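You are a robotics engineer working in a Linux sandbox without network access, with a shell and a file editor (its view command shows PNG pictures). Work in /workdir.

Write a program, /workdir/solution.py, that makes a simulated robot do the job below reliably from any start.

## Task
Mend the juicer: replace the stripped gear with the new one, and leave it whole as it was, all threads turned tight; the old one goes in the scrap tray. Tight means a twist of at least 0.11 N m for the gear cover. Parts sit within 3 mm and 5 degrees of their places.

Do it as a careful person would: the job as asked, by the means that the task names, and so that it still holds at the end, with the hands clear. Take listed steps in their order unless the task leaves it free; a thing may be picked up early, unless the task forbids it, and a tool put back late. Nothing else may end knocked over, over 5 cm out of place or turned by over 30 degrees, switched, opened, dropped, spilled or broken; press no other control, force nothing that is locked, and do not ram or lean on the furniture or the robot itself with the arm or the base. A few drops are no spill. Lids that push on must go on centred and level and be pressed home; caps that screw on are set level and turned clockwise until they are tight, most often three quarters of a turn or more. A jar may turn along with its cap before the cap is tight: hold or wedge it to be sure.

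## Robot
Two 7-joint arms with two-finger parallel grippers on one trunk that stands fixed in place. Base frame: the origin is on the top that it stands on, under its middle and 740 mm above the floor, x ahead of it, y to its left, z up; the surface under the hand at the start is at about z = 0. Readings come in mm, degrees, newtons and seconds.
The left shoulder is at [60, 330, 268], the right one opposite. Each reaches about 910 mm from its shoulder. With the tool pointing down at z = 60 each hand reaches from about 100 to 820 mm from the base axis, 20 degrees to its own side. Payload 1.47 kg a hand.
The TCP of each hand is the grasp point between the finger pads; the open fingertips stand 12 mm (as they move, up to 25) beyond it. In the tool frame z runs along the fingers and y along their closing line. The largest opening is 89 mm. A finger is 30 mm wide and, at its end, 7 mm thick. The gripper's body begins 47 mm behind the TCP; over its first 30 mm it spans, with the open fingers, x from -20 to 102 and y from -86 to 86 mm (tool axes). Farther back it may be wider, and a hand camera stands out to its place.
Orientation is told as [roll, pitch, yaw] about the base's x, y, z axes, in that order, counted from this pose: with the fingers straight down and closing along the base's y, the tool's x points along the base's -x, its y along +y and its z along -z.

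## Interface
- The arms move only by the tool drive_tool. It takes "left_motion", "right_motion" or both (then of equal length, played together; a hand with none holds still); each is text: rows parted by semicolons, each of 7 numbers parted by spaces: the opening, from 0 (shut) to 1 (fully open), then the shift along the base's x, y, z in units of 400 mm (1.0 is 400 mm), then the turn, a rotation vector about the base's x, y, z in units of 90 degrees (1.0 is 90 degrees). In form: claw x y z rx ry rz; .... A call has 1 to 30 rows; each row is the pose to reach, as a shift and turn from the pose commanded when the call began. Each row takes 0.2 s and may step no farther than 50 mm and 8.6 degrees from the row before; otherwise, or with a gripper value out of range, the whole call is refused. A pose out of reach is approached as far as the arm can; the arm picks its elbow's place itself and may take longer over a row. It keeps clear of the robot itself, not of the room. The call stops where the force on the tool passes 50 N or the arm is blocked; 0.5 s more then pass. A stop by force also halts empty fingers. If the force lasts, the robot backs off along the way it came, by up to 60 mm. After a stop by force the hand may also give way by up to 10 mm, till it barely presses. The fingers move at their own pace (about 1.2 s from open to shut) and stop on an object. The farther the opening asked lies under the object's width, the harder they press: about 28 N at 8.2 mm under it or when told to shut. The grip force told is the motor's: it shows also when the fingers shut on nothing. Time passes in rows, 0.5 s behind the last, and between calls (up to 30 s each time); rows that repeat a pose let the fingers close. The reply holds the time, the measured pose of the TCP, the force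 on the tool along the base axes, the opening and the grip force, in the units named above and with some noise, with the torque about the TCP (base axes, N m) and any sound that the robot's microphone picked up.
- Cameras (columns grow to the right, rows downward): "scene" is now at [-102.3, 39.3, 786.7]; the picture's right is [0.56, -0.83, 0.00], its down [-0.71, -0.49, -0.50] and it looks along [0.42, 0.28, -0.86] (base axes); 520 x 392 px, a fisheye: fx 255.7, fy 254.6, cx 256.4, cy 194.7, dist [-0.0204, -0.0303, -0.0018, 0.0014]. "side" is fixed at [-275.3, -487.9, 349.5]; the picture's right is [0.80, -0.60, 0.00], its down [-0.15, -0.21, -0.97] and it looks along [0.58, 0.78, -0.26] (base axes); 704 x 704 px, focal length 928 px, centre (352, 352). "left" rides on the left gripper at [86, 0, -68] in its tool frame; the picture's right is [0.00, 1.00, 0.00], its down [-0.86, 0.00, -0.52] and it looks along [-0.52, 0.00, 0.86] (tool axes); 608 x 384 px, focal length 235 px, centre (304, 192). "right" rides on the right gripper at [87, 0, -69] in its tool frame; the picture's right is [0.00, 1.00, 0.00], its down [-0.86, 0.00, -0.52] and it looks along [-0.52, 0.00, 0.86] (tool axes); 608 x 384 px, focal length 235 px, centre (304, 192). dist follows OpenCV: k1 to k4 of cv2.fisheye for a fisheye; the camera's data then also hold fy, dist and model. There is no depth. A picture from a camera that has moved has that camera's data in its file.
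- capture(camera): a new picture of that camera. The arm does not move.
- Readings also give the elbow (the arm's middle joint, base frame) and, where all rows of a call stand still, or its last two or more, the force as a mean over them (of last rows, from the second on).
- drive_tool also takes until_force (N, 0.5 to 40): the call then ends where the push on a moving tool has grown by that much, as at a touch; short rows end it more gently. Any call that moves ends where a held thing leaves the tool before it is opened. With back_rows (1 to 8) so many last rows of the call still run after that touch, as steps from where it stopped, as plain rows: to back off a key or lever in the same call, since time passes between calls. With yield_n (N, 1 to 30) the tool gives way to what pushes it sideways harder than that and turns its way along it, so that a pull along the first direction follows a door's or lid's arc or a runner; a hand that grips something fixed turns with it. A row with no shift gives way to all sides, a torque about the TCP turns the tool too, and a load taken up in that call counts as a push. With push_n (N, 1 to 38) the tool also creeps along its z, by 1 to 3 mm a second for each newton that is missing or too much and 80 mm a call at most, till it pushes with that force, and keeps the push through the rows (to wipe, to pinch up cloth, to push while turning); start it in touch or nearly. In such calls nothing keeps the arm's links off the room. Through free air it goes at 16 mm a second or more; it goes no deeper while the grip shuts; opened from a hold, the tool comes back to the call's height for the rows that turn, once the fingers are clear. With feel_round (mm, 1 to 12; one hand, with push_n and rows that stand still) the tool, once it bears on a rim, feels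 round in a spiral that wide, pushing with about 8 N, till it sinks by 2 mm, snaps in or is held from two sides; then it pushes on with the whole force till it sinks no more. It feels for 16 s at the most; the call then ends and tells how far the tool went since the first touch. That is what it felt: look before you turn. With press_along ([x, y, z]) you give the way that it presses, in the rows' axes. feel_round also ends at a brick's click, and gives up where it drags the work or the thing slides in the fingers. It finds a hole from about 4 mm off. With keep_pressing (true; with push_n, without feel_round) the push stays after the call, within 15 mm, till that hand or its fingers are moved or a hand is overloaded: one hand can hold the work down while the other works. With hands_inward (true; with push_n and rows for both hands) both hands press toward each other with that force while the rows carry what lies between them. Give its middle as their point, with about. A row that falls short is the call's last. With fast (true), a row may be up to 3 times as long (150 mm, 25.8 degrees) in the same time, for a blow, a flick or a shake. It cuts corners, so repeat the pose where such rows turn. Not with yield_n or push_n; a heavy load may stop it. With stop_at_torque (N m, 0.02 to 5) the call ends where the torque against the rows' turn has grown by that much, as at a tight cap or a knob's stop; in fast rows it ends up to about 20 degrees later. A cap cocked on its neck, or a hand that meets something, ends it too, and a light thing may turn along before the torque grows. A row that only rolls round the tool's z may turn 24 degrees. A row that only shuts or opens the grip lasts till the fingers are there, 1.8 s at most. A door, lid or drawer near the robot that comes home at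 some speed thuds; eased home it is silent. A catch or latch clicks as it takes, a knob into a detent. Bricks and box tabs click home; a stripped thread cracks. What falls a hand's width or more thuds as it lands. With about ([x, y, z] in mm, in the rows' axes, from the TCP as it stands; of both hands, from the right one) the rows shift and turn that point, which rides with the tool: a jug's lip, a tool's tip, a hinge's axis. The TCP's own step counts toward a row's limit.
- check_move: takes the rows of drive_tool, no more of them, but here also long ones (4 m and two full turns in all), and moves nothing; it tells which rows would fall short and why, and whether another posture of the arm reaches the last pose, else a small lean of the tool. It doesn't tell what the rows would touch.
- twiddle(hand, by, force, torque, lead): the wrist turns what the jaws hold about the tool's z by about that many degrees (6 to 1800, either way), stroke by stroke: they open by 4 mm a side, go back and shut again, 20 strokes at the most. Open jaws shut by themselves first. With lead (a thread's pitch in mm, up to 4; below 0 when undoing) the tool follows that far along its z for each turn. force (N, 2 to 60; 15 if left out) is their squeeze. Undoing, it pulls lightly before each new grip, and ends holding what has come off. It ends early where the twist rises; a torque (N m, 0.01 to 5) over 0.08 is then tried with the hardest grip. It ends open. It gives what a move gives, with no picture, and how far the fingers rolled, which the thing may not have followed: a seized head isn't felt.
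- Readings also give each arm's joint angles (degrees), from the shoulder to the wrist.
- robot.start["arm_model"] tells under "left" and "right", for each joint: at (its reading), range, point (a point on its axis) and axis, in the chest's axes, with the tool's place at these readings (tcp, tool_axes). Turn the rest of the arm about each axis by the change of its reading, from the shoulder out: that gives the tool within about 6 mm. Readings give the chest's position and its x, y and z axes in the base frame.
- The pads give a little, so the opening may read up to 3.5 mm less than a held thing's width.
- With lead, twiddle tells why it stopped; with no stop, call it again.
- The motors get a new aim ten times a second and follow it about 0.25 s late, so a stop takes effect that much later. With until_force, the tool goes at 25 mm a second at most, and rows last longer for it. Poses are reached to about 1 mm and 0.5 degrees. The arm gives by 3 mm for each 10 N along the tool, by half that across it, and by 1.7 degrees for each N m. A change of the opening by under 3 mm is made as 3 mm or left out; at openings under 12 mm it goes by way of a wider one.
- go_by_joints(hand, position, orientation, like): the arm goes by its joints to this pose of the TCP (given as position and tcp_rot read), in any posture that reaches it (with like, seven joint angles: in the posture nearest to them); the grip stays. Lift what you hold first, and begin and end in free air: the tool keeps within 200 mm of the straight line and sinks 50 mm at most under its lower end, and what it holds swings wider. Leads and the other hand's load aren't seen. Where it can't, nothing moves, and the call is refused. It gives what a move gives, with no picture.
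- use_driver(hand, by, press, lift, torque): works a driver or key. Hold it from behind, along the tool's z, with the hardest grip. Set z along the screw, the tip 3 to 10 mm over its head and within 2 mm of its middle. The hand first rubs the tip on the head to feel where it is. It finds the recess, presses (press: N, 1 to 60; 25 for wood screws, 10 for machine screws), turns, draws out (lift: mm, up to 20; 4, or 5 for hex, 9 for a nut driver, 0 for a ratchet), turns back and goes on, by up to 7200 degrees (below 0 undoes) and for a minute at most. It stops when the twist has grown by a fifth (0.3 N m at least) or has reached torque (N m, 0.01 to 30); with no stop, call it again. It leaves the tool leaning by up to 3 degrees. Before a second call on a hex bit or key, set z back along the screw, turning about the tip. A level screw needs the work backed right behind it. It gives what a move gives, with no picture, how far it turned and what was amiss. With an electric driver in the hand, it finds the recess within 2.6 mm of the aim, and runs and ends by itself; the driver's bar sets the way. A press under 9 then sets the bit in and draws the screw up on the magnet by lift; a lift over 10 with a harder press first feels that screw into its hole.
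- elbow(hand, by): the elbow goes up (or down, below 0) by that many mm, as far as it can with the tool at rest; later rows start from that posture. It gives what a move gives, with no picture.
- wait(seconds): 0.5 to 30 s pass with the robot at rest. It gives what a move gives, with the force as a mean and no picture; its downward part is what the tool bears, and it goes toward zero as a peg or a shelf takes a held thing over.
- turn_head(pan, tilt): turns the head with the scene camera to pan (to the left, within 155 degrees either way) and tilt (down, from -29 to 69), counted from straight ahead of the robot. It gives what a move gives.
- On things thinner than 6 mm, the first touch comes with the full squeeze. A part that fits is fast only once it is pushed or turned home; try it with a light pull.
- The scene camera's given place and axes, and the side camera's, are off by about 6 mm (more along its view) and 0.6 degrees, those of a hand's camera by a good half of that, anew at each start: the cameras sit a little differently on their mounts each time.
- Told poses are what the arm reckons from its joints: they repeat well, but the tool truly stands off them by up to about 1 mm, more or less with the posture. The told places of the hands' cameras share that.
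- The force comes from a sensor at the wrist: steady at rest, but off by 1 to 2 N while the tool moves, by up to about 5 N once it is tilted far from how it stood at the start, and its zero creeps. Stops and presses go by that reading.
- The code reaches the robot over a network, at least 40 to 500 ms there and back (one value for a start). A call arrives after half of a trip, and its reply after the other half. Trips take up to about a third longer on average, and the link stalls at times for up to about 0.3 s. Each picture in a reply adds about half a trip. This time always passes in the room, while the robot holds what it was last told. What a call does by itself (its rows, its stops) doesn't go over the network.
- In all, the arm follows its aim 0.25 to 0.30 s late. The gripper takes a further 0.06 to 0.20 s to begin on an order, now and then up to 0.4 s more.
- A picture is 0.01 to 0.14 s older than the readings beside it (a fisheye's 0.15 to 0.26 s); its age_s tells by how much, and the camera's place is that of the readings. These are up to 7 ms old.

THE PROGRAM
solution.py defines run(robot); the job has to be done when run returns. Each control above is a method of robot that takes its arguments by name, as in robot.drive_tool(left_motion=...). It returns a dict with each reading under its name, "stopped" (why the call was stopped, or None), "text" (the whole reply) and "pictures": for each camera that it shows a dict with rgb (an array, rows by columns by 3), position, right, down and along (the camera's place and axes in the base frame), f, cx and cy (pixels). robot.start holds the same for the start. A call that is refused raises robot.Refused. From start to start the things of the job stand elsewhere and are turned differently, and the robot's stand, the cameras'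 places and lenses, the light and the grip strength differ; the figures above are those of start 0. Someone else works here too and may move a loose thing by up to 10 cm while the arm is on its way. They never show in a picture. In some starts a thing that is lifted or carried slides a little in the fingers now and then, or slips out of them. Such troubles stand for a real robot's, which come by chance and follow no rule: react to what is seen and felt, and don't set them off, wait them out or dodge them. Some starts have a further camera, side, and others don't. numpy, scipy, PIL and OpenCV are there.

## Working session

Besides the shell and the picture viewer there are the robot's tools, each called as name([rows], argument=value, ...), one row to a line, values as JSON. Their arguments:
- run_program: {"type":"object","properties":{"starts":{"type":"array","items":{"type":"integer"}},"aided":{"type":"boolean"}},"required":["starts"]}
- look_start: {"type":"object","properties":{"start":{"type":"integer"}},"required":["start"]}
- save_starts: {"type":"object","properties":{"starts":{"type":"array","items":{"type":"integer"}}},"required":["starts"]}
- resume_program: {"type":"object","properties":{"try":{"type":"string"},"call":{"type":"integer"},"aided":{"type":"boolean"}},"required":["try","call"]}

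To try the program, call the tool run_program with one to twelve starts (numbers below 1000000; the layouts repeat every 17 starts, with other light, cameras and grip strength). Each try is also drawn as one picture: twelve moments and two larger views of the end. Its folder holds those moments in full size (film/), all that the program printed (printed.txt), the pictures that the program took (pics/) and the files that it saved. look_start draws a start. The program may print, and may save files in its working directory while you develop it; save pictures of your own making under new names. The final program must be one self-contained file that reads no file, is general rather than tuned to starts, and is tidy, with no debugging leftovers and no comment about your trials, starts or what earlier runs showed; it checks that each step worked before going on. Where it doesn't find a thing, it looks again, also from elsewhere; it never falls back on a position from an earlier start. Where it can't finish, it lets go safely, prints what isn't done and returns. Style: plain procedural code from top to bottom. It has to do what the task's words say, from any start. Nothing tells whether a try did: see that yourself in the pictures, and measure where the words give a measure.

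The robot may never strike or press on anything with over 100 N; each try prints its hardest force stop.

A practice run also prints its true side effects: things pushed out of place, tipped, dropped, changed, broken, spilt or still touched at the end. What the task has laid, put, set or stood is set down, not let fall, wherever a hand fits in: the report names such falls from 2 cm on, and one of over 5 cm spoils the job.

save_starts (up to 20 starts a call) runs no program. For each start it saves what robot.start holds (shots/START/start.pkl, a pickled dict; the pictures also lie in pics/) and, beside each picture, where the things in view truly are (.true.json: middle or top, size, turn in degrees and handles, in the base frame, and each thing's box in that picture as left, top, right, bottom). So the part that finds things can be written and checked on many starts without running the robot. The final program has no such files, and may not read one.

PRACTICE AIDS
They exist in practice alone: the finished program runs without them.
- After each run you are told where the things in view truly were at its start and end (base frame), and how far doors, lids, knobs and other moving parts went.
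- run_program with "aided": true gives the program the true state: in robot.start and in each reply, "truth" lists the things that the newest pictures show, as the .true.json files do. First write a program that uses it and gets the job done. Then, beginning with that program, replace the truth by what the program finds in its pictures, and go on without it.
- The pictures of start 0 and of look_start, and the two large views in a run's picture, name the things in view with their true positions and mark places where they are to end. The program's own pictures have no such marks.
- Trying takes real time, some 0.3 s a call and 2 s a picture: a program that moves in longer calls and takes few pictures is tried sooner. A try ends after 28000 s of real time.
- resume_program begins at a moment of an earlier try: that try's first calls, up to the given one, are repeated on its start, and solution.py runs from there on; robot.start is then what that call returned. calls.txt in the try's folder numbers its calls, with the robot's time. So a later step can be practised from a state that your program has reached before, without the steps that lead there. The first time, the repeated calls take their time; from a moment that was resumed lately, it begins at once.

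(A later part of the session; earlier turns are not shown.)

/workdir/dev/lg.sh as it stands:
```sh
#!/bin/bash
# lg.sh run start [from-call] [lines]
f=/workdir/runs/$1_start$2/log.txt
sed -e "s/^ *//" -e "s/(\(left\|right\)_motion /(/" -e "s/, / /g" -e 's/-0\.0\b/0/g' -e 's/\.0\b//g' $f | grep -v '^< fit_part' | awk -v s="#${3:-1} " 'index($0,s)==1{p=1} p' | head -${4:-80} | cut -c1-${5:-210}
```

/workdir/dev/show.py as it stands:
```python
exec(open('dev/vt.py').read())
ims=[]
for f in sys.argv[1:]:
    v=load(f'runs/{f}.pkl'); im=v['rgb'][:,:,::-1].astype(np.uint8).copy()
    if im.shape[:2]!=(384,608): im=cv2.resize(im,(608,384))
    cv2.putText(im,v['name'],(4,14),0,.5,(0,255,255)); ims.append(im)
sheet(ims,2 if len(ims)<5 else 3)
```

run_program(starts=[53,70,87,23,52,55,57,58,59,60,61,62], aided=true)

```text
start 53: the program ran to its end; ended at 520 s after 301 calls; force stops 0; side effects: none; picture: runs/027_start53/film.png
truly, at the start (base frame, mm): juicer base middle [403.0, -263.0, 40.0], turned -134.0 degrees; new gear middle [151.0, -245.0, 10.0], turned 99.0 degrees; juice jug middle [396.0, -271.0, 115.0], turned -134.0 degrees; strainer middle [403.0, -263.0, 147.0], turned -134.0 degrees; juicing cone middle [403.0, -263.0, 165.0], turned -134.0 degrees; gear cover middle [403.0, -263.0, 87.0], turned -134.0 degrees; press scrap top [235.0, -400.0, 4.0], turned -90.0 degrees; ring gear middle [270.0, -550.0, 29.0], turned -90.0 degrees; planet carrier middle [315.0, -610.0, 23.0], turned -90.0 degrees; nylon planet gear middle [320.0, -680.0, 19.0], turned -90.0 degrees; wear plate middle [225.0, -610.0, 23.0], turned -90.0 degrees; gear board middle [270.0, -640.0, 12.0], turned 0.0 degrees; scrap tray middle [235.0,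 -400.0, 13.0], turned -90.0 degrees; nylon planet gear middle [270.0, -680.0, 19.0], turned -90.0 degrees; steel planet gear middle [320.0, -730.0, 19.0], turned -90.0 degrees; nylon planet gear middle [220.0, -680.0, 19.0], turned -90.0 degrees
truly, at the end (base frame, mm): juicer base middle [403.0, -263.0, 40.0], turned -134.0 degrees; new gear middle [380.0, -287.0, 72.0], turned 0.0 degrees; juice jug middle [396.0, -270.0, 115.0], turned -133.0 degrees; strainer middle [403.0, -262.0, 147.0], turned -133.0 degrees; juicing cone middle [403.0, -263.0, 165.0], turned -91.0 degrees; gear cover middle [403.0, -263.0, 87.0], turned 123.0 degrees; stripped gear middle [238.0, -398.0, 14.0], turned -134.0 degrees; press scrap top [235.0, -400.0, 4.0], turned -90.0 degrees; scrap tray middle [235.0, -400.0, 13.0], turned -90.0 degrees; ring gear middle [270.0, -550.0, 29.0], turned -90.0 degrees; planet carrier middle [315.0, -610.0, 23.0], turned -90.0 degrees; juicer leaflet middle [576.0, 110.0, 133.0], turned -106.0 degrees
Done. The gear cover took a twist of 0.18 N m.
end 301 calls 47 pics 731 s real; cpu 17

start 70: the program ran to its end; ended at 611 s after 298 calls; force stops 0; side effects: none; picture: runs/027_start70/film.png
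truly, at the start (base frame, mm): juicer base middle [403.0, -263.0, 40.0], turned -134.0 degrees; new gear middle [151.0, -245.0, 10.0], turned 99.0 degrees; juice jug middle [396.0, -271.0, 115.0], turned -134.0 degrees; strainer middle [403.0, -263.0, 147.0], turned -134.0 degrees; juicing cone middle [403.0, -263.0, 165.0], turned -134.0 degrees; gear cover middle [403.0, -263.0, 87.0], turned -134.0 degrees; press scrap top [235.0, -400.0, 4.0], turned -90.0 degrees; ring gear middle [270.0, -550.0, 29.0], turned -90.0 degrees; planet carrier middle [315.0, -610.0, 23.0], turned -90.0 degrees; juicer leaflet middle [576.0, 110.0, 133.0], turned -106.0 degrees; wear plate middle [225.0, -610.0, 23.0], turned -90.0 degrees; nylon planet gear middle [320.0, -680.0, 19.0], turned -90.0 degrees; gear board middle [270.0, -640.0, 12.0], turned 0.0 degrees; scrap tray middle [235.0, -400.0, 13.0], turned -90.0 degrees; nylon planet gear middle [270.0, -680.0, 19.0], turned -90.0 degrees; nylon planet gear middle [220.0, -680.0, 19.0], turned -90.0 degrees
truly, at the end (base frame, mm): juicer base middle [403.0, -263.0, 40.0], turned -134.0 degrees; new gear middle [380.0, -287.0, 72.0], turned 164.0 degrees; juice jug middle [396.0, -271.0, 115.0], turned -134.0 degrees; strainer middle [404.0, -263.0, 147.0], turned -134.0 degrees; juicing cone middle [404.0, -263.0, 165.0], turned -119.0 degrees; gear cover middle [403.0, -263.0, 87.0], turned -96.0 degrees; stripped gear middle [238.0, -399.0, 14.0], turned -149.0 degrees; press scrap top [235.0, -400.0, 4.0], turned -90.0 degrees; scrap tray middle [235.0, -400.0, 13.0], turned -90.0 degrees; ring gear middle [270.0, -550.0, 29.0], turned -90.0 degrees; planet carrier middle [315.0, -610.0, 23.0], turned -90.0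 degrees; juicer leaflet middle [576.0, 110.0, 133.0], turned -106.0 degrees
Done. The gear cover took a twist of 0.17 N m.
end 298 calls 47 pics 798 s real; cpu 17

start 87: the program ran to its end; ended at 572 s after 301 calls; force stops 0; side effects: none; picture: runs/027_start87/film.png
truly, at the start (base frame, mm): juicer base middle [403.0, -263.0, 40.0], turned -134.0 degrees; new gear middle [151.0, -245.0, 10.0], turned 99.0 degrees; juice jug middle [396.0, -271.0, 115.0], turned -134.0 degrees; strainer middle [403.0, -263.0, 147.0], turned -134.0 degrees; juicing cone middle [403.0, -263.0, 165.0], turned -134.0 degrees; gear cover middle [403.0, -263.0, 87.0], turned -134.0 degrees; press scrap top [235.0, -400.0, 4.0], turned -90.0 degrees; ring gear middle [270.0, -550.0, 29.0], turned -90.0 degrees; planet carrier middle [315.0, -610.0, 23.0], turned -90.0 degrees; wear plate middle [225.0, -610.0, 23.0], turned -90.0 degrees; nylon planet gear middle [320.0, -680.0, 19.0], turned -90.0 degrees; gear board middle [270.0, -640.0, 12.0], turned 0.0 degrees; nylon planet gear middle [270.0, -680.0, 19.0], turned -90.0 degrees; scrap tray middle [235.0, -400.0, 13.0], turned -90.0 degrees; juicer leaflet middle [576.0, 110.0, 133.0], turned -106.0 degrees; nylon planet gear middle [220.0, -680.0, 19.0], turned -90.0 degrees
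truly, at the end (base frame, mm): juicer base middle [403.0, -263.0, 40.0], turned -134.0 degrees; new gear middle [380.0, -287.0, 72.0], turned 119.0 degrees; juice jug middle [396.0, -271.0, 115.0], turned -133.0 degrees; strainer middle [404.0, -263.0, 147.0], turned -133.0 degrees; juicing cone middle [404.0, -263.0, 165.0], turned -134.0 degrees; gear cover middle [403.0, -263.0, 87.0], turned -88.0 degrees; stripped gear middle [239.0, -398.0, 14.0], turned -149.0 degrees; press scrap top [235.0, -400.0, 4.0], turned -90.0 degrees; scrap tray middle [235.0, -400.0, 13.0], turned -90.0 degrees; ring gear middle [270.0, -550.0, 29.0], turned -90.0 degrees; planet carrier middle [315.0, -610.0, 23.0], turned -90.0 degrees; juicer leaflet middle [576.0, 110.0, 133.0], turned -106.0 degrees
Done. The gear cover took a twist of 0.18 N m.
end 301 calls 47 pics 792 s real; cpu 18

start 23: the program ran to its end; ended at 417 s after 249 calls; force stops 0; side effects: none; picture: runs/027_start23/film.png
truly, at the start (base frame, mm): juicer base middle [310.0, -61.0, 40.0], turned 74.0 degrees; new gear middle [332.0, -243.0, 10.0], turned 148.0 degrees; juice jug middle [313.0, -51.0, 115.0], turned 74.0 degrees; strainer middle [310.0, -61.0, 147.0], turned 74.0 degrees; juicing cone middle [310.0, -61.0, 165.0], turned 74.0 degrees; gear cover middle [310.0, -61.0, 87.0], turned 74.0 degrees; press scrap top [165.0, 46.0, 4.0], turned -142.0 degrees; scrap tray middle [165.0, 46.0, 13.0], turned -142.0 degrees; juicer leaflet middle [255.0, -572.0, 133.0], turned 135.0 degrees
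truly, at the end (base frame, mm): juicer base middle [310.0, -62.0, 40.0], turned 73.0 degrees; new gear middle [320.0, -30.0, 72.0], turned 43.0 degrees; juice jug middle [312.0, -52.0, 115.0], turned 74.0 degrees; strainer middle [309.0, -62.0, 147.0], turned 74.0 degrees; juicing cone middle [310.0, -63.0, 165.0], turned 75.0 degrees; gear cover middle [310.0, -62.0, 87.0], turned -70.0 degrees; stripped gear middle [162.0, 49.0, 13.0], turned 179.0 degrees; press scrap top [165.0, 46.0, 4.0], turned -142.0 degrees; scrap tray middle [165.0, 46.0, 13.0], turned -142.0 degrees; ring gear middle [-14.0, 127.0, 29.0], turned 135.0 degrees
Done. The gear cover took a twist of 0.18 N m.
end 249 calls 38 pics 684 s real; cpu 15

start 52: the program ran to its end; ended at 580 s after 326 calls; force stops 0; side effects: none; picture: runs/027_start52/film.png
truly, at the start (base frame, mm): juicer base middle [284.0, 181.0, 40.0], turned -60.0 degrees; new gear middle [43.0, 108.0, 10.0], turned 102.0 degrees; juice jug middle [289.0, 171.0, 115.0], turned -60.0 degrees; strainer middle [284.0, 181.0, 147.0], turned -60.0 degrees; juicing cone middle [284.0, 181.0, 165.0], turned -60.0 degrees; gear cover middle [284.0, 181.0, 87.0], turned -60.0 degrees; press scrap top [185.0, -50.0, 4.0], turned -90.0 degrees; juicer leaflet middle [546.0, 422.0, 133.0], turned -90.0 degrees
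truly, at the end (base frame, mm): juicer base middle [258.0, 212.0, 40.0], turned -75.0 degrees; new gear middle [267.0, 180.0, 72.0], turned 72.0 degrees; drive gear middle [258.0, 212.0, 122.0], turned -80.0 degrees; juice jug middle [313.0, 67.0, 26.0], turned -62.0 degrees; strainer middle [178.0, 98.0, 14.0], turned -49.0 degrees; juicing cone middle [440.0, 145.0, 26.0], turned -120.0 degrees; gear cover middle [258.0, 212.0, 87.0], turned -26.0 degrees; stripped gear middle [190.0, -48.0, 14.0], turned -45.0 degrees; press scrap top [185.0, -50.0, 4.0], turned -90.0 degrees; scrap tray middle [185.0, -50.0, 13.0], turned -90.0 degrees
#240 !! move jug base/check_part jug/examine jug the jug is not where it was
#247 !! recover jug/check_part jug/examine jug the jug is not where it was
#254 !! recover jug/check_part jug/examine jug the jug is not where it was
#261 !! recover jug/check_part jug/examine jug the jug is not where it was
#268 !! recover jug/check_part jug/examine jug the jug is not where it was
#275 !! recover jug/check_part jug/examine jug the jug is not where it was
#282 !! recover jug/check_part jug/examine jug the jug is not where it was
#289 !! recover jug/check_part jug/examine jug the jug is not where it was
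#296 !! recover jug/check_part jug/examine jug the jug is not where it was
Stopped because the jug is not where it was.
Not done: not fitted or not tight: cone.
end 326 calls 61 pics 787 s real; cpu 25

start 55: the program ran to its end; ended at 440 s after 264 calls; force stops 0; side effects: none; picture: runs/027_start55/film.png
truly, at the start (base frame, mm): juicer base middle [311.0, 186.0, 40.0], turned -97.0 degrees; new gear middle [144.0, 164.0, 10.0], turned -107.0 degrees; juice jug middle [310.0, 176.0, 115.0], turned -97.0 degrees; strainer middle [311.0, 186.0, 147.0], turned -97.0 degrees; juicing cone middle [311.0, 186.0, 165.0], turned -97.0 degrees; gear cover middle [311.0, 186.0, 87.0], turned -97.0 degrees; press scrap top [185.0, -50.0, 4.0], turned -90.0 degrees; juicer leaflet middle [422.0, 544.0, 133.0], turned -85.0 degrees; scrap tray middle [185.0, -50.0, 13.0], turned -90.0 degrees; ring gear middle [220.0, -200.0, 29.0], turned -90.0 degrees
truly, at the end (base frame, mm): juicer base middle [311.0, 186.0, 40.0], turned -97.0 degrees; new gear middle [307.0, 153.0, 72.0], turned 134.0 degrees; juice jug middle [310.0, 176.0, 115.0], turned -97.0 degrees; strainer middle [311.0, 187.0, 147.0], turned -97.0 degrees; juicing cone middle [312.0, 187.0, 165.0], turned -98.0 degrees; gear cover middle [311.0, 186.0, 87.0], turned -52.0 degrees; stripped gear middle [189.0, -48.0, 13.0], turned -97.0 degrees; press scrap top [185.0, -50.0, 4.0], turned -90.0 degrees; scrap tray middle [185.0, -50.0, 13.0], turned -90.0 degrees; juicer leaflet middle [422.0, 544.0, 133.0], turned -85.0 degrees
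Done. The gear cover took a twist of 0.18 N m.
end 264 calls 39 pics 659 s real; cpu 16

start 57: the program ran to its end; ended at 499 s after 254 calls; force stops 0; side effects: none; picture: runs/027_start57/film.png
truly, at the start (base frame, mm): juicer base middle [310.0, -61.0, 40.0], turned 74.0 degrees; new gear middle [332.0, -243.0, 10.0], turned 148.0 degrees; juice jug middle [313.0, -51.0, 115.0], turned 74.0 degrees; strainer middle [310.0, -61.0, 147.0], turned 74.0 degrees; juicing cone middle [310.0, -61.0, 165.0], turned 74.0 degrees; gear cover middle [310.0, -61.0, 87.0], turned 74.0 degrees; press scrap top [165.0, 46.0, 4.0], turned -142.0 degrees
truly, at the end (base frame, mm): juicer base middle [311.0, -61.0, 40.0], turned 74.0 degrees; new gear middle [320.0, -29.0, 72.0], turned 163.0 degrees; juice jug middle [314.0, -51.0, 115.0], turned 73.0 degrees; strainer middle [311.0, -61.0, 147.0], turned 73.0 degrees; juicing cone middle [311.0, -62.0, 165.0], turned 74.0 degrees; gear cover middle [311.0, -61.0, 87.0], turned -69.0 degrees; stripped gear middle [162.0, 43.0, 14.0], turned 59.0 degrees; press scrap top [165.0, 46.0, 4.0], turned -142.0 degrees; scrap tray middle [165.0, 46.0, 13.0], turned -142.0 degrees; ring gear middle [-14.0, 127.0, 29.0], turned 135.0 degrees
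Done. The gear cover took a twist of 0.17 N m.
end 254 calls 38 pics 751 s real; cpu 16

start 58: the program ran to its end; ended at 425 s after 262 calls; force stops 0; side effects: none; picture: runs/027_start58/film.png
truly, at the start (base frame, mm): juicer base middle [277.0, 204.0, 40.0], turned -111.0 degrees; new gear middle [104.0, -53.0, 10.0], turned -28.0 degrees; juice jug middle [273.0, 194.0, 115.0], turned -111.0 degrees; strainer middle [277.0, 204.0, 147.0], turned -111.0 degrees; juicing cone middle [277.0, 204.0, 165.0], turned -111.0 degrees; gear cover middle [277.0, 204.0, 87.0], turned -111.0 degrees; press scrap top [235.0, -200.0, 4.0], turned -90.0 degrees; juicer leaflet middle [528.0, 364.0, 133.0], turned -76.0 degrees
truly, at the end (base frame, mm): juicer base middle [277.0, 204.0, 40.0], turned -112.0 degrees; new gear middle [264.0, 173.0, 72.0], turned 137.0 degrees; juice jug middle [273.0, 195.0, 115.0], turned -112.0 degrees; strainer middle [277.0, 206.0, 147.0], turned -112.0 degrees; juicing cone middle [276.0, 204.0, 165.0], turned -107.0 degrees; gear cover middle [277.0, 204.0, 87.0], turned -62.0 degrees; stripped gear middle [238.0, -199.0, 14.0], turned -111.0 degrees; press scrap top [235.0, -200.0, 4.0], turned -90.0 degrees; juicer leaflet middle [528.0, 364.0, 133.0], turned -76.0 degrees
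Done. The gear cover took a twist of 0.18 N m.
end 262 calls 39 pics 672 s real; cpu 17

start 59: the program ran to its end; ended at 440 s after 258 calls; force stops 0; side effects: none; picture: runs/027_start59/film.png
truly, at the start (base frame, mm): juicer base middle [244.0, 287.0, 40.0], turned -67.0 degrees; new gear middle [261.0, 21.0, 10.0], turned 69.0 degrees; juice jug middle [248.0, 277.0, 115.0], turned -67.0 degrees; strainer middle [244.0, 287.0, 147.0], turned -67.0 degrees; juicing cone middle [244.0, 287.0, 165.0], turned -67.0 degrees; gear cover middle [244.0, 287.0, 87.0], turned -67.0 degrees; press scrap top [157.0, 24.0, 4.0], turned -80.0 degrees; juicer leaflet middle [543.0, 430.0, 133.0], turned -105.0 degrees; scrap tray middle [157.0, 24.0, 13.0], turned -80.0 degrees; ring gear middle [220.0, -200.0, 29.0], turned -90.0 degrees; planet carrier middle [265.0, -260.0, 23.0], turned -90.0 degrees
truly, at the end (base frame, mm): juicer base middle [244.0, 287.0, 40.0], turned -67.0 degrees; new gear middle [257.0, 256.0, 72.0], turned 84.0 degrees; juice jug middle [248.0, 277.0, 115.0], turned -68.0 degrees; strainer middle [244.0, 287.0, 147.0], turned -68.0 degrees; juicing cone middle [244.0, 288.0, 165.0], turned -66.0 degrees; gear cover middle [244.0, 287.0, 87.0], turned -176.0 degrees; stripped gear middle [163.0, 28.0, 14.0], turned -67.0 degrees; press scrap top [157.0, 24.0, 4.0], turned -81.0 degrees; juicer leaflet middle [543.0, 430.0, 133.0], turned -105.0 degrees; scrap tray middle [157.0, 24.0, 13.0], turned -81.0 degrees
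Done. The gear cover took a twist of 0.18 N m.
end 258 calls 40 pics 637 s real; cpu 16

start 60: the program ran to its end; ended at 511 s after 337 calls; force stops 0; side effects: none; picture: runs/027_start60/film.png
truly, at the start (base frame, mm): juicer base middle [279.0, 275.0, 40.0], turned -154.0 degrees; new gear middle [165.0, 118.0, 10.0], turned -96.0 degrees; juice jug middle [270.0, 271.0, 115.0], turned -154.0 degrees; strainer middle [279.0, 275.0, 147.0], turned -154.0 degrees; juicing cone middle [279.0, 275.0, 165.0], turned -154.0 degrees; gear cover middle [279.0, 275.0, 87.0], turned -154.0 degrees; press scrap top [143.0, -11.0, 4.0], turned -10.0 degrees; drill leaflet middle [539.0, -520.0, 133.0], turned -90.0 degrees; juicer leaflet middle [526.0, 362.0, 133.0], turned -89.0 degrees; nylon planet gear middle [270.0, -330.0, 19.0], turned -90.0 degrees; steel planet gear middle [270.0, -380.0, 19.0], turned -90.0 degrees; planet carrier middle [265.0, -260.0, 23.0], turned -90.0 degrees
truly, at the end (base frame, mm): juicer base middle [279.0, 276.0, 40.0], turned -154.0 degrees; new gear middle [249.0, 261.0, 72.0], turned -66.0 degrees; drive gear middle [279.0, 275.0, 122.0], turned -124.0 degrees; juice jug middle [270.0, 272.0, 115.0], turned -155.0 degrees; strainer middle [280.0, 277.0, 147.0], turned -155.0 degrees; juicing cone middle [335.0, 131.0, 26.0], turned 146.0 degrees; gear cover middle [279.0, 276.0, 87.0], turned -134.0 degrees; stripped gear middle [148.0, -13.0, 14.0], turned -155.0 degrees; press scrap top [143.0, -11.0, 4.0], turned -10.0 degrees; juicer leaflet middle [526.0, 362.0, 133.0], turned -89.0 degrees; scrap tray middle [143.0, -11.0, 13.0], turned -10.0 degrees
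#239 !! move jug base/grip jug/over_handle the handle of the jug is not where it was
#247 !! move jug base/grip jug/over_handle the handle of the jug is not where it was
#255 !! move jug base/grip jug/over_handle the handle of the jug is not where it was
#263 !! move jug base/grip jug/over_handle the handle of the jug is not where it was
#271 !! move jug base/grip jug/over_handle the handle of the jug is not where it was
#279 !! move jug base/grip jug/over_handle the handle of the jug is not where it was
#287 !! move jug base/grip jug/over_handle the handle of the jug is not where it was
#295 !! move jug base/grip jug/over_handle the handle of the jug is not where it was
#303 !! move jug base/grip jug/over_handle the handle of the jug is not where it was
Stopped because the handle of the jug is not where it was.
Not done: not fitted or not tight: jug, cone.
end 337 calls 62 pics 692 s real; cpu 22

start 61: the program ran to its end; ended at 580 s after 368 calls; force stops 0; side effects: none; picture: runs/027_start61/film.png
truly, at the start (base frame, mm): juicer base middle [170.0, 182.0, 40.0], turned -86.0 degrees; new gear middle [241.0, -51.0, 10.0], turned 81.0 degrees; juice jug middle [171.0, 171.0, 115.0], turned -86.0 degrees; strainer middle [170.0, 182.0, 147.0], turned -86.0 degrees; juicing cone middle [170.0, 182.0, 165.0], turned -86.0 degrees; gear cover middle [170.0, 182.0, 87.0], turned -86.0 degrees; press scrap top [235.0, -200.0, 4.0], turned -90.0 degrees; juicer leaflet middle [489.0, 417.0, 133.0], turned -99.0 degrees
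truly, at the end (base frame, mm): juicer base middle [170.0, 182.0, 40.0], turned -86.0 degrees; new gear middle [172.0, 147.0, 72.0], turned 121.0 degrees; juice jug middle [171.0, 170.0, 115.0], turned -86.0 degrees; strainer middle [170.0, 181.0, 147.0], turned -86.0 degrees; juicing cone middle [170.0, 182.0, 165.0], turned -34.0 degrees; gear cover middle [170.0, 182.0, 87.0], turned 178.0 degrees; press scrap top [235.0, -200.0, 4.0], turned -90.0 degrees; juicer leaflet middle [489.0, 417.0, 133.0], turned -99.0 degrees
#129 !! move new gear base/bring_to_seat/look_at_seat 134.80 132.30 the hand was stopped on its way: out of reach
#153 !! move new gear base/bring_to_seat/look_at_seat 134.80 132.30 the hand was stopped on its way: out of reach
#176 !! move new gear base/bring_to_seat/look_at_seat 134.80 132.40 the hand was stopped on its way: out of reach
#199 !! move new gear base/bring_to_seat/look_at_seat 134.80 132.41 the hand was stopped on its way: out of reach
#222 !! move new gear base/bring_to_seat/look_at_seat 134.80 132.61 the hand was stopped on its way: out of reach
#225 !! recover new gear/free_the_hand/put_aside/set_down the hand was stopped on its way: stopped in row 11 (right ha
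Done. The gear cover took a twist of 0.17 N m.
end 368 calls 59 pics 859 s real; cpu 22

start 62: the program ran to its end; ended at 454 s after 256 calls; force stops 0; side effects: none; picture: runs/027_start62/film.png
truly, at the start (base frame, mm): juicer base middle [182.0, 25.0, 40.0], turned -90.0 degrees; new gear middle [186.0, -96.0, 10.0], turned -29.0 degrees; juice jug middle [182.0, 14.0, 115.0], turned -90.0 degrees; strainer middle [181.0, 25.0, 147.0], turned -90.0 degrees; juicing cone middle [181.0, 25.0, 165.0], turned -90.0 degrees; gear cover middle [182.0, 25.0, 87.0], turned -90.0 degrees; press scrap top [251.0, -274.0, 4.0], turned -152.0 degrees; juicer leaflet middle [463.0, 252.0, 133.0], turned -98.0 degrees; scrap tray middle [251.0, -274.0, 13.0], turned -152.0 degrees
truly, at the end (base frame, mm): juicer base middle [182.0, 25.0, 40.0], turned -90.0 degrees; new gear middle [182.0, -9.0, 72.0], turned 1.0 degrees; juice jug middle [182.0, 14.0, 115.0], turned -90.0 degrees; strainer middle [182.0, 25.0, 147.0], turned -90.0 degrees; juicing cone middle [182.0, 26.0, 165.0], turned -90.0 degrees; gear cover middle [182.0, 25.0, 87.0], turned -43.0 degrees; stripped gear middle [253.0, -269.0, 14.0], turned -120.0 degrees; press scrap top [251.0, -274.0, 4.0], turned -152.0 degrees; juicer leaflet middle [463.0, 252.0, 133.0], turned -98.0 degrees; scrap tray middle [251.0, -274.0, 13.0], turned -152.0 degrees
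Done. The gear cover took a twist of 0.18 N m.
end 256 calls 39 pics 700 s real; cpu 16
```

```bash
cd /workdir && dev/lg.sh 027 52 205 85 230
```

```text
#205 t392.3 drive ((3)) [283.2 180.4 128.4] [0.1 -0.1 -113.8] F [-0.1 0.2 0.1] M [0.01 0.03 -0.04] w 37.6 J7 3.1 
H gear cover in tool [-0.4 -0.1 41.4] tilt 0 footz 62
#206 t393.9 drive ((3)) [283.2 180.4 128.4] [0.1 -0.1 -119.9] F [-0.1 0.1 0.2] M [0.01 0.03 -0.02] w 37.6 J7 8.9 
H gear cover in tool [-0.4 0 41.4] tilt 0 footz 62
#207 t395.5 drive ((3)) [283.2 180.3 128.3] [0.1 0.1 -125.5] F [-0.3 -0.3 0.2] M [0.07 -0.03 -0.02] w 37.6 J7 14.2 
H gear cover in tool [-0.4 -0.1 41.3] tilt 0 footz 62
#208 t397.1 drive ((3)) [283.2 180.3 128.3] [0 0 -131.6] F [-0.3 0.1 0.1] M [0.02 -0.01 0.02] w 37.6 J7 20 
H gear cover in tool [-0.4 0 41.3] tilt 0 footz 62
#209 t398.7 drive ((3)) [283.2 180.3 128.2] [0 0 -137.6] F [0.1 -0.1 0.2] M [0.03 -0.01 0.09] w 37.6 J7 25.6 
H gear cover in tool [-0.3 0.1 41.2] tilt 0 footz 62
#210 t400.4 drive ((3)) [283.2 180.3 128.2] [0 0 -139.9] F [0.1 0 0.2] M [0.01 0 0.15] w 37.6 J7 27.9 
H gear cover in tool [-0.3 0.1 41.2] tilt 0 footz 62
#211 t402 drive ((3)) [283.2 180.3 128.2] [0 0 -142.6] F [-0.1 0 0.2] M [0.03 0.01 0.14] w 37.6 J7 30.5 
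H gear cover in tool [-0.3 0.1 41.2] tilt 0 footz 62
#212 t403.6 drive ((3)) [283.2 180.3 128.2] [0 0 -144.7] F [-0.2 0 0.3] M [0.01 -0.01 0.16] w 37.6 J7 32.5 
H gear cover in tool [-0.3 0.1 41.2] tilt 0 footz 62
< screw_tight  = 0.16
> let_go 62
#213 t405.4 drive ((2)) [283.2 180.3 128.2] [0 0 -145.3] F [-0.1 0.1 0.2] M [0 -0.01 -0.01] w 54 J7 33 
H gear cover in tool [-0.3 0.1 41.2] tilt 0 footz 62
#214 t407.6 drive ((6)) [282.7 180.1 218.6] [0 0 -145.3] F [-0.1 0.1 0.2] M [0.01 0 -0.01] w 54 J7 32.7 
> check_part cover
> examine cover
#215 check_move every row is in reach
GAP 111 examine cover
#216 t413.4 drive ((22)) [283.4 180 218.8] [-0.2 -0.2 -0.1] F [-0.3 0 0.2] M [0.03 -0.03 0] w 54 J7 -108.6 
#217 capture v033
< recognise cover [283.6 180.6 62] = [283 180 62] err [0 0]
< examine cover = {..} 
> move jug base
> grip jug
> over_handle 
#218 check_move every row is in reach
GAP 98 over_handle 
#219 t417.5 drive ((9)) [374.9 -34.8 160.9] [-0.2 0.2 -59.9] F [-0.2 0.2 0.3] M [-0.01 -0.02 -0.01] w 36 J7 -77.6 
#220 capture v034
< recognise jug [349.9 9.2 0] = [349.9 9.6 0] err [-0.1 -0.4]
< handle_direction [349.9 9.6 0] = -60.27 
< over_handle  = ([392.5 -65.1 45] -60.26) 
#221 t420.4 drive ((5)) [392.8 -65.2 102] [-0.2 -0.1 -60.3] F [0 0.1 0.2] M [0.01 0.01 0] w 36 J7 -80.6 
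#222 t423.7 drive ((12) (until_force 4.00)) [392.3 -64.9 45.5] [-0.3 -0.1 -60.3] F [-0.1 0.3 0.3] M [-0.02 -0.01 -0.01] w 36 J7 -79 
#223 t425.1 drive ((2)) [392.1 -65 45.2] [-0.2 -0.1 -60.3] F [0 0.3 0.2] M [0.03 -0.01 -0.01] w 10.8 J7 -79 
> lift 
#224 t426.8 drive ((4) (until_force 9.00)) [392.3 -65.5 63.2] [0 -0.1 -60.3] F [-0.1 0.4 -1.5] M [-0.14 -0.07 -0.01] w 10.8 J7 -79.6 
H juice jug in tool [74.6 -0.4 36.1] tilt 1 footz 0
H strainer in tool [85.7 0.2 4.1] tilt 1 footz 44
> bring_to_seat 
#225 check_move every row is in reach
GAP 125 bring_to_seat 
#226 t430.9 drive ((12)) [324.6 104.7 239.2] [-0.2 0 -60.8] F [0.5 -2.7 -0.8] M [-0.23 -0.04 0.14] w 10.8 J7 -58.6 
T juicer base [258 216 47] tilt 9 yaw -75 footz -3 moved 44
T new gear [265 188 83] tilt 9 yaw 72 footz 70 moved 53
H juice jug in tool [74 -0.5 36.2] tilt 1 footz 175
H strainer in tool [86.5 -0.4 4.2] tilt 1 footz 219
T gear cover [256 223 93] tilt 9 yaw -25 footz 56 moved 51
#227 t434.3 drive ((30) (until_force 3.00)) [325.5 103.6 215.8] [-0.2 -0.2 -60.9] F [1.1 -3.2 -1] M [-0.26 -0.09 0.1] w 10.8 J7 -58.2 
T new gear [265 190 84] tilt 9 yaw 72 footz 71 moved 2
H juice jug in tool [74.2 -0.4 37.5] tilt 2 footz 149
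H strainer in tool [85.7 -0.9 5.5] tilt 2 footz 193
#228 t436.4 drive ((6) (push_n 8.00)) [325.7 104 205.9] [-0.2 0.2 -60.8] F [1.2 -4.7 0.9] M [-0.09 -0.02 0.16] w 10.8 J7 -58.4 
T juicer base [257 218 48] tilt 10 yaw -75 footz -4 moved 2
T new gear [264 191 85] tilt 10 yaw 72 footz 71 moved 2
H juice jug in tool [74.1 -1.6 37.2] tilt 2 footz 140
H strainer in tool [86.3 -0.7 5.2] tilt 2 footz 184
T gear cover [255 226 94] tilt 10 yaw -25 footz 55 moved 3
#229 t437.7 drive ((2)) [325.3 104 206.4] [-0.2 0 -60.8] F [1 -3.7 -0.3] M [-0.15 -0.09 0.11] w 10.8 J7 -58.2 
H juice jug in tool [74.1 -1.2 37.4] tilt 2 footz 140
H strainer in tool [86.1 -0.3 5.4] tilt 2 footz 184
#230 t439.3 drive ((30) (until_force 3.00)) [326 103.9 205.6] [-0.3 0.1 -60.5] F [0.7 -3.3 -0.2] M [-0.11 -0.04 0.15] w 11.2 J7 -58.7 
H juice jug in tool [74.4 -1.3 36.7] tilt 2 footz 139
H strainer in tool [85.7 -0.9 5.8] tilt 2 footz 184
#231 t448.2 drive ((2) (feel_round 3.00) (push_n 6.00)) [332.7 76.8 156.4] [1.3 8.6 -58.2] F [1.4 -4.7 1] M [0.1 0.02 0.17] w 11.2 J7 -73.1 the right tool went since the first touch: [7.6 -27.3 -47.7]
T juicer base [258 213 41] tilt 1 yaw -75 footz 0 moved 9
T new gear [266 181 73] tilt 1 yaw 72 footz 63 moved 16
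H juice jug in tool [74.4 -0.9 36.9] tilt 7 footz 93
H strainer in tool [85.6 -0.9 5.2] tilt 7 footz 142
T gear cover [258 214 88] tilt 1 yaw -26 footz 61 moved 14
#232 t449.8 drive ((3)) [331.1 77.4 157.3] [0.1 -0.2 -58] F [-0.2 -3.3 0.3] M [0.14 0.02 0.24] w 11.2 J7 -62.9 
T new gear [267 180 72] tilt 0 yaw 72 footz 62 moved 2
H juice jug in tool [75.3 -0.3 26] tilt 6 footz 94
H strainer in tool [82.9 -1.4 -7] tilt 6 footz 142
T gear cover [258 212 87] tilt 0 yaw -26 footz 62 moved 2
#233 t452.2 drive ((12) (until_force 3.00)) [331.6 76.7 144.1] [0 -0.5 -58.2] F [1.2 -1.5 -1.2] M [-0.14 -0.04 -0.01] w 10.8 J7 -62 
H juice jug in tool [75.3 -1.1 17.4] tilt 12 footz 83
H strainer in tool [79.5 -0.7 -16.6] tilt 12 footz 133
```

View /workdir/runs/027_start52/film.png

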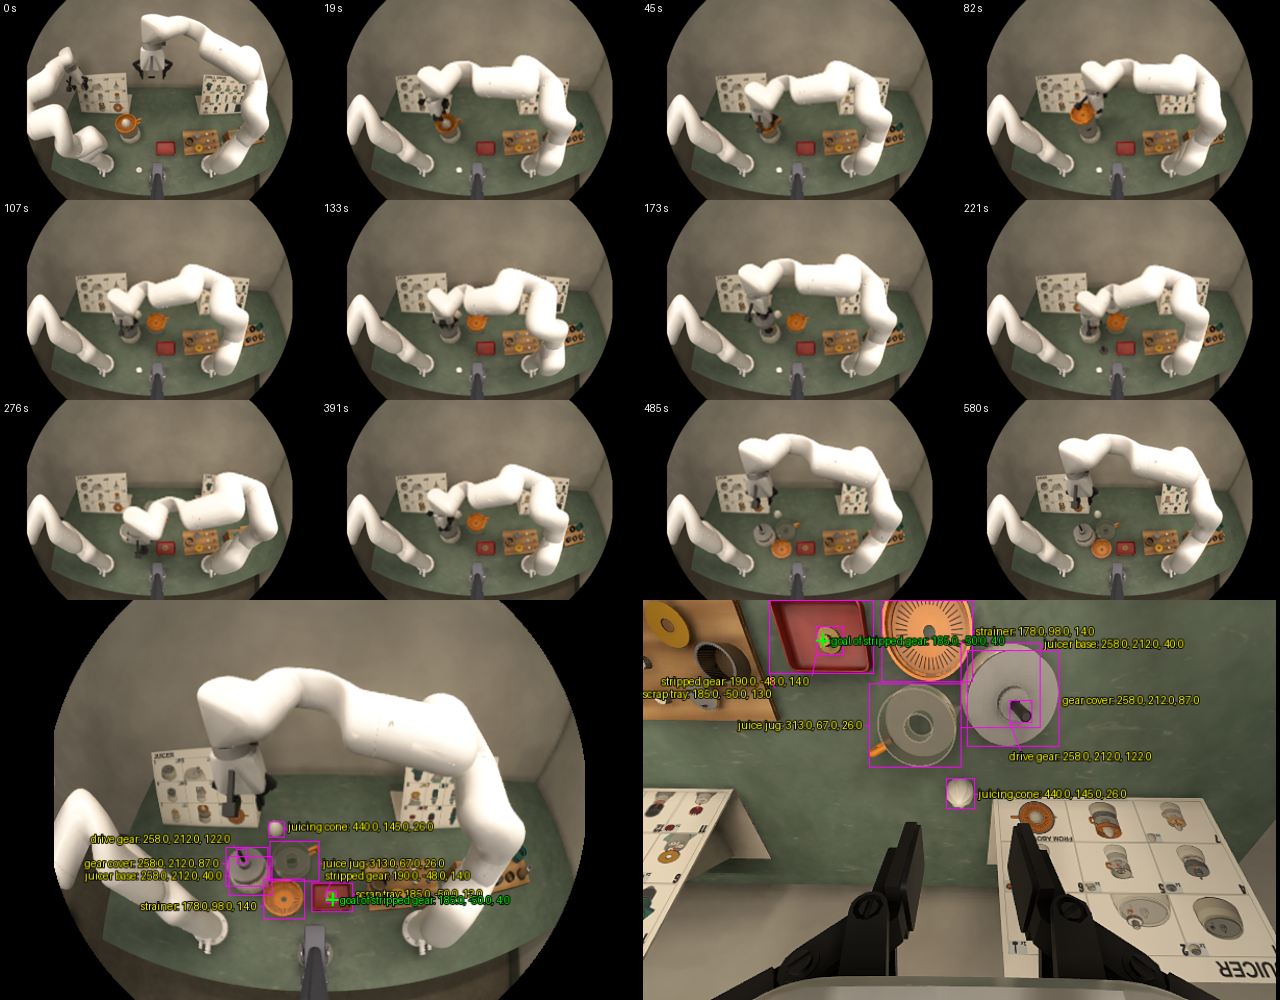

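```bash
cd /workdir && dev/lg.sh 027 60 222 50 200; echo ------; dev/lg.sh 027 61 125 22 260; echo ...; dev/lg.sh 027 61 222 22 300
```

```text
#222 t365.4 drive ((19)) [394.2 33.2 161.1] [-0.3 0 -154.7] F [0.8 0.6 -0.1] M [-0.08 0.11 0.01] w 35.6 J7 10.3 
#223 capture v035
< recognise jug [439.3 55.4 0] = [439.6 55.4 0] err [0.6 -1.6]
< handle_direction [439.6 55.4 0] = -154.35 
< over_handle  = ([362.1 18.2 45] -154.45) 
#224 t367.4 drive ((5)) [362 17.7 101.4] [-0.3 0 -154.6] F [0.6 0.3 -0.1] M [-0.03 0.08 0.01] w 35.6 J7 9.5 
#225 t370.5 drive ((12) (until_force 4.00)) [361.8 18.3 44.5] [-0.3 0 -154.6] F [0.8 0.4 0.2] M [-0.04 0.11 0.01] w 35.6 J7 2.4 
#226 t371.6 drive ((2)) [361.9 18.2 44.6] [0.1 0.3 -154.6] F [1.1 0.5 0.2] M [-0.08 0.15 0.02] w 10.8 J7 3 
> lift 
#227 t373.1 drive ((4) (until_force 9.00)) [362 18.8 62.7] [0.2 -0.1 -154.6] F [0.6 0.7 -1.5] M [-0.15 0.19 0.01] w 10.8 J7 5.4 
H juice jug in tool [75.7 -0.9 18.6] tilt 0 footz 17
H strainer in tool [86.8 -1 -13.5] tilt 0 footz 61
> bring_to_seat 
#228 check_move every row is in reach
GAP 49 bring_to_seat 
#229 t377.2 drive ((16)) [202.4 238.9 238.5] [0.1 -0.1 -154.8] F [0.5 0.6 -1.6] M [-0.14 0.16 0.01] w 10.8 J7 37.1 
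H juice jug in tool [74.4 -1.6 18.4] tilt 1 footz 193
H strainer in tool [85.5 -1.8 -13.7] tilt 1 footz 237
#230 t383.9 drive ((30) (until_force 3.00)) [203 239 165] [0.1 -0.3 -155.2] F [0.8 0.6 -1.5] M [-0.11 0.21 0.02] w 10.8 J7 35.1 
H juice jug in tool [74.8 -1.9 18.6] tilt 1 footz 118
H strainer in tool [85.3 -1.3 -13.4] tilt 1 footz 163
#231 t387.7 drive ((15) (until_force 3.00)) [202.9 239.3 133.7] [0.1 0.4 -155.1] F [0.6 0.4 -0.2] M [-0.06 0.08 0.04] w 10.8 J7 34.4 
H juice jug in tool [74.5 -1.4 19.2] tilt 0 footz 89
H strainer in tool [85.9 -1.7 -12.7] tilt 0 footz 133
> let_go 89
#232 t389.2 drive ((2)) [203 239.2 133.7] [-0.3 0.1 -155.1] F [0.8 0.5 0.1] M [-0.07 0.11 0.02] w 36 J7 34.1 
H juice jug in tool [74.5 -1.4 18.8] tilt 0 footz 89
H strainer in tool [85.8 -1.9 -13.1] tilt 0 footz 133
#233 t391.3 drive ((7)) [203.1 239.1 250.2] [0.3 0.1 -155.2] F [0.8 0.3 -0.2] M [-0.02 0.11 0] w 36 J7 38.1 
> check_part jug
> examine jug
#234 check_move every row is in reach
GAP 86 examine jug
#235 t395.3 drive ((16)) [281.2 276.2 250.1] [-0.2 -0.1 -59.9] F [0.4 0.5 -0.2] M [-0.05 0.06 0.01] w 36 J7 -57.8 
#236 capture v036
< recognise jug [281.2 275.5 89] = [281.1 276 89] err [1.1 -1]
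< examine jug = {..} 
< handle_direction [281.1 276 89] = -2.61 
> move jug base
> grip jug
> over_handle 
#237 check_move every row is in reach
GAP 26 over_handle 
#238 t398.5 drive ((10)) [330.6 273.9 250.4] [0 0.1 -2.6] F [0.8 0.5 0] M [-0.06 0.12 0.02] w 36 J7 -116.3 
#239 capture v037
< recognise jug [281.1 276 89] = [281 276.2 89] err [1 -0.8]
< handle_direction [281 276.2 89] = None 
!! Trouble('the handle of the jug is not where it was')
> recover jug
> free_the_hand 
------
#125 t213.4 drive ((12) (until_force 2.50)) [241.9 -50.6 31.2] [0 0 134.8] F [-0.2 -0.3 0.4] M [0.02 -0.04 -0.01] w 22.4 J7 101.8 
#126 t215 drive ((2)) [241.8 -50.7 31.3] [0 0 134.8] F [-0.4 -0.2 0.2] M [0.02 -0.03 -0.01] w 13.3 J7 101.8 
> lift 
#127 t216.5 drive ((4) (until_force 9.00)) [241.6 -51.2 49.4] [0 0 134.8] F [-0.2 0.2 -0.4] M [-0.03 -0.02 -0.01] w 13.3 J7 99.2 
H new gear in tool [-0.6 0.3 21.4] tilt 0 footz 18
> bring_to_seat 
#128 check_move every row is in reach
GAP 54 bring_to_seat 
> look_at_seat 134.80 132.30
#129 t220.1 drive ((15)) [132 217 151] [0.1 0 134.8] F [0 0.1 -0.1] M [-0.01 0 0] w 13.3 J7 137.8 right hand out of reach approached as far as the arm can: row 14 (row 14: the arm would meet the other arm; short by 12 mm and 0 degrees)
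H new gear in tool [0 1.4 22] tilt 0 footz 120
!! Trouble('the hand was stopped on its way: out of reach')
> recover new gear
> free_the_hand 
> lift 
#130 t221.4 drive ((3) (until_force 9.00)) [132 216.7 165.6] [0 -0.1 134.8] F [0.1 0.1 -0.5] M [-0.01 0.02 -0.01] w 13.3 J7 137.2 
H new gear in tool [-0.2 1.2 21.6] tilt 0 footz 134
> put_aside 
#131 check_move every row is in reach
GAP 25 put_aside 
> set_down [245 -20 31.8] -225.20 0.00
#132 t225.1 drive ((14)) [244.5 -20 53.8] [0 0 134.8] F [-0.1 0.2 -0.4] M [-0.04 -0.01 0.01] w 13.3 J7 104 
...
#222 t351 drive ((14)) [131.6 217.9 152] [0 0 134.8] F [-0.1 0.5 0] M [-0.07 -0.02 -0.01] w 13.3 J7 142.5 right hand out of reach approached as far as the arm can: row 13 (row 13: the arm would meet the other arm; short by 11 mm and 0 degrees)
H new gear in tool [0.2 1.1 22] tilt 0 footz 120
!! Trouble('the hand was stopped on its way: out of reach')
> recover new gear
> free_the_hand 
> lift 
#223 t352.2 drive ((3) (until_force 9.00)) [131.7 217.7 166.1] [0 0 134.9] F [-0.1 0.8 0.2] M [-0.13 -0.01 -0.01] w 13.3 J7 141.8 
H new gear in tool [0 1 22.1] tilt 0 footz 135
> put_aside 
#224 check_move every row is in reach
GAP 25 put_aside 
> set_down [244.8 -19.8 32.1] -225.18 0.00
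#225 t355.1 drive ((14)) [234 3.3 98.9] [0 -0.1 134.8] F [-0.1 0.5 0.4] M [-0.08 -0.02 -0.01] w 0 J7 101.1 heard: thud | stopped in row 11 (right hand): the held thing left the tool; the commanded pose is now the measured one
H new gear in tool [-29.4 -8.2 89] tilt 0 footz 0
!! Trouble('the hand was stopped on its way: stopped in row 11 (right hand): the held thing left the tool; the commanded pose is now the measured one')
> recover new gear
> free_the_hand 
#226 t356.2 drive ((2)) [233.9 2.8 98.8] [0 0 134.8] F [-0.1 0.5 0.4] M [-0.08 -0.01 -0.01] w 22.1 J7 101.1 
#227 t358.8 drive ((10)) [234.4 3.2 259.8] [-0.1 0 134.9] F [0 0.8 0.1] M [-0.13 0.01 -0.01] w 22.1 J7 94 
> find_again new gear [234.1 3.2 0]
#228 t360.1 drive ((3)) [234.4 3.5 329.9] [-0.1 0 134.9] F [-0.3 0.4 0] M [-0.07 -0.05 -0.01] w 22.1 J7 94.2 
#229 capture v039
```

```bash
cd /workdir && cat dev/seat.py; python dev/seat.py '02[2567]_start*' | tail -30; cat dev/inject.py
```

```text
import sys,re,glob,numpy as np
for f in sorted(sum([glob.glob('runs/%s/log.txt'%a) for a in sys.argv[1:]],[]),key=lambda s:(s[:8],int(s.split('start')[1].split('/')[0]))):
    out=[]; inside=False; name=''
    for l in open(f):
        l=l.strip()
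        if l.startswith('> move'): name=l[7:12]
        if l.startswith('> bring_to_seat'): inside=True; out.append('|'+name)
        if l.startswith(('> let_go','> screw','> recover')): inside=False
        if inside and l.startswith('#') and 'motion 30' not in l and ('until_force' in l or 'feel_round' in l or 'push_n' in l):
            p=re.search(r'\)\) \[(.*?)\]',l)[1].split(', '); F=re.search(r' F \[(.*?)\]',l)[1].split(', ')
            m=re.search(r'first touch: \[(.*?)\]',l)
            out.append('z'+p[2]+('' if not m else ' feel('+m[1].replace(',','')+')')+(' F(%s)'%' '.join(F) if np.hypot(float(F[0]),float(F[1]))>2.5 else ''))
    print(f[5:-8].replace('_start','s'),' '.join(out))
025s42 
025s43 
025s44 
025s45 
025s47 
025s48 
026s33 |new g z108.4 z93.2 feel(-0.2 -0.7 -15.1) z93.2 |drive z131.7 |cover z130.4 |jug b z134.2 |cone  z167.1
026s36 |new g z93.6 |drive z131.4 |cover z130.4 |jug b z134.6 |cone  z167.0
026s41 |new g z108.2 z93.0 feel(-0.8 -0.6 -15.1) z93.0 |drive z145.4 z142.7 z136.6 |cover z131.0 |jug b z134.3 |cone  z167.2
026s46 |new g z107.5 z92.9 feel(-0.5 -0.5 -14.8) z92.7 |drive z141.2 z141.1 z131.5 |cover z130.0 |jug b z133.8 |cone  z167.0
026s49 |new g z93.5 |drive z141.2 z138.6 z131.6 |cover z130.4 F(-2.1 -2.5 -0.1) |jug b z134.2 |cone  z167.1
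026s50 |new g z93.1 |drive z131.7 |cover z130.3 |jug b z133.8 |cone  z167.4
026s51 |new g z93.3 |drive z131.3 |cover z133.0 |jug b z134.6 |cone  z167.4
026s52 |new g z107.8 z93.3 feel(-2.5 -8.6 0.0) F(4.8 4.2 2.8) z93.7 F(2.4 1.2 0.5) |drive z138.7 z138.7 z138.7 z138.8 feel(0.1 -2.2 0.2) z138.8 z138.6 feel(0.2 -0.2 -0.1) z138.6 |drive z141.9 z137.9 z131.4 |cover z131.1 |jug b z134.1 |cone  z166.9
026s53 
026s54 |new g z92.9 |drive z141.5 z138.2 z131.6 |cover z131.1 |jug b z134.5 |cone  z167.9
026s55 |new g z107.3 z93.1 feel(0.8 -5.5 0.1) F(0.5 -7.5 9.1) |drive z140.3 z140.7 z131.3 |cover z130.2 |jug b z134.1 |cone  z167.6
026s56 |new g z109.0 z93.9 feel(-0.3 1.2 -15.1) z93.6 |drive z141.2 z137.4 F(2.3 2.0 -0.4) z131.2 |cover z130.8 F(2.3 1.5 -2.4) |jug b z134.2 |cone  z167.7
027s23 |new g z93.7 |drive z140.3 z131.1 F(-3.1 4.5 9.4) |cover z129.9 F(3.3 1.2 -1.4) |jug b z134.7 |cone  z167.1
027s52 |new g z93.5 |drive z141.2 z131.4 F(-3.5 -4.6 9.7) |cover z130.3 |jug b z205.9 F(1.2 -4.7 0.9) z156.4 feel(7.6 -27.3 -47.7) F(1.4 -4.7 1.0) z144.1
027s53 |new g z108.9 z108.5 F(-2.7 -1.1 5.4) z108.6 z93.7 feel(-0.6 0.1 -14.8) z93.5 |drive z141.1 z131.5 F(-5.1 -2.5 10.1) |cover z131.4 |jug b z134.0 |cone  z167.5
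027s55 |new g z108.2 z107.9 F(-1.8 -2.1 7.2) z93.3 feel(-0.6 -1.0 -14.5) z92.9 |drive z141.8 z131.2 F(-3.7 -2.8 9.3) |cover z129.4 |jug b z134.0 |cone  z169.0
027s57 |new g z108.4 z108.3 F(-2.8 3.4 6.8) z93.2 feel(-0.9 0.7 -14.9) z93.2 |drive z140.9 z131.4 z131.4 |cover z130.3 F(-2.8 0.8 -1.2) |jug b z134.0 |cone  z167.6
027s58 |new g z110.2 z110.1 z94.1 feel(-3.2 -0.9 -15.9) z94.0 |drive z142.0 z132.6 F(-1.6 -4.4 5.9) |cover z129.9 |jug b z135.1 |cone  z167.8
027s59 |new g z108.7 z101.0 F(2.9 0.8 0.4) z93.1 |drive z131.0 |cover z130.4 |jug b z134.3 |cone  z167.5
027s60 |new g z92.7 |drive z131.3 |cover z130.5 |jug b z133.7
027s61 |new g |new g |new g |new g |new g |new g z108.2 z108.0 F(-0.8 -3.3 7.5) z93.3 feel(-0.6 -0.7 -14.5) z93.6 |drive z131.2 |cover z130.5 |jug b z135.2 |cone  z167.6
027s62 |new g z93.2 |drive z141.3 z131.7 F(-1.7 -4.2 9.3) |cover z130.1 |jug b z133.6 |cone  z167.5
027s70 |new g z108.1 z108.0 F(-4.7 -0.2 8.1) z93.1 |drive z131.9 |cover z130.9 |jug b z134.2 |cone  z166.9
027s87 |new g z108.0 z93.7 z93.1 |drive z131.7 |cover z130.7 F(3.2 -0.6 -2.4) |jug b z134.0 |cone  z166.4


# ================= fault injection =================
import os, random
RNG = random.Random(int(abs(1000 * sum(np.array([1.0])))))
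INJ = dict(p=0.5, n=0, parts=('cone', 'jug', 'cover', 'drive gear', 'old gear', 'new gear'), most=99, seeded=False)
_order2 = order
def order(control, **kw):
    h = NOW.get('hand')
    if not INJ['seeded']:
        RNG.seed(int(np.asarray(NOW['pictures']['scene']['rgb'], np.int64).sum()) + INJ.get('salt', 0)); INJ['seeded'] = True
    key = '%s_motion' % h
    if (control == 'drive_tool' and HELD.get('name') in INJ['parts'] and set(kw) == {key} and INJ['n'] < INJ['most']
            and any(s.startswith(('set_down', 'bring_to_seat', 'put_in_tray')) for s in DEV['stack']) and not DEV['stack'][-1].startswith('let_go')
            and not any(s.startswith('recover') for s in DEV['stack'])):
        rows = [r.split() for r in kw[key].split(';')]
        if len(rows) > 4 and float(rows[0][0]) == 0 and RNG.random() < INJ['p']:
            k = RNG.randrange(0, len(rows) - 2); name = HELD['name']; INJ['n'] += 1
            rows = rows[:k + 3]
            for r in rows[k:]: r[0] = '%.3f' % ((PARTS[name]['width'] + 12) / FULL_OPENING)
            _order2(control, **{key: ';'.join(' '.join(r) for r in rows)})
            foot = held_foot()
            r = _order2(control, **{key: ';'.join(['0 0 0 0 0 0 0'] * 8)})
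            r = dict(r, stopped='injected')
            t = [t for t in _order('capture', camera='scene').get('truth') or [] if t['name'] == TRUE[name]] or [t for t in _order('capture', camera=h).get('truth') or [] if t['name'] == TRUE[name]]
            msg = 'DROP %s h%.0f r%.0f' % (name, foot[2], apart(foot, PLACES['base'])) + (' -> tilt %s z%.0f r%.0f d%.0f' % (t[0]['tilt'], t[0]['foot_top_z'][0], apart(t[0]['centre'], PLACES['base']), apart(t[0]['centre'], foot)) if t else ' unseen')
            dlog(msg); print(msg, '#%d' % DEV['calls'])
            return r
    return _order2(control, **kw)
```

```bash
cd /workdir && python dev/show.py 027_start60/v036 027_start60/v037 027_start60/v038 027_start60/v039; dev/lg.sh 027 60 239 24 160
```

```text
#239 capture v037
< recognise jug [281.1 276 89] = [281 276.2 89] err [1 -0.8]
< handle_direction [281 276.2 89] = None 
!! Trouble('the handle of the jug is not where it was')
> recover jug
> free_the_hand 
#240 t400.2 drive ((2)) [330.5 273.8 250.3] [0 0.1 -2.7] F [0.9 0.3 -0.4] M [-0.04 0.13 0.02] w 44 J7 -116.2 
#241 t401.3 drive ((2)) [330.8 274 259.6] [0 0.1 -2.7] F [0.5 0.5 -0.4] M [-0.06 0.06 0.02] w 44 J7 -116 
> find_again jug [281.1 276 89]
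> check_part jug
> examine jug
#242 check_move every row is in reach
GAP 86 examine jug
#243 t404.2 drive ((10)) [281.5 276 249.7] [0.1 0 -59.7] F [0.9 0.2 -0.5] M [-0.01 0.12 0.02] w 36 J7 -58.1 
#244 capture v038
< recognise jug [281.1 276 89] = [280.7 276.1 89] err [0.7 -0.9]
< examine jug = {..} 
< handle_direction [280.7 276.1 89] = -2.35 
> move jug base
> grip jug
> over_handle 
#245 check_move every row is in reach
GAP 25 over_handle 
#246 t407.4 drive ((10)) [330.4 274 250.1] [0 0 -2.3] F [0.8 0.6 -0.1] M [-0.08 0.11 0.02] w 36 J7 -116.6 
```

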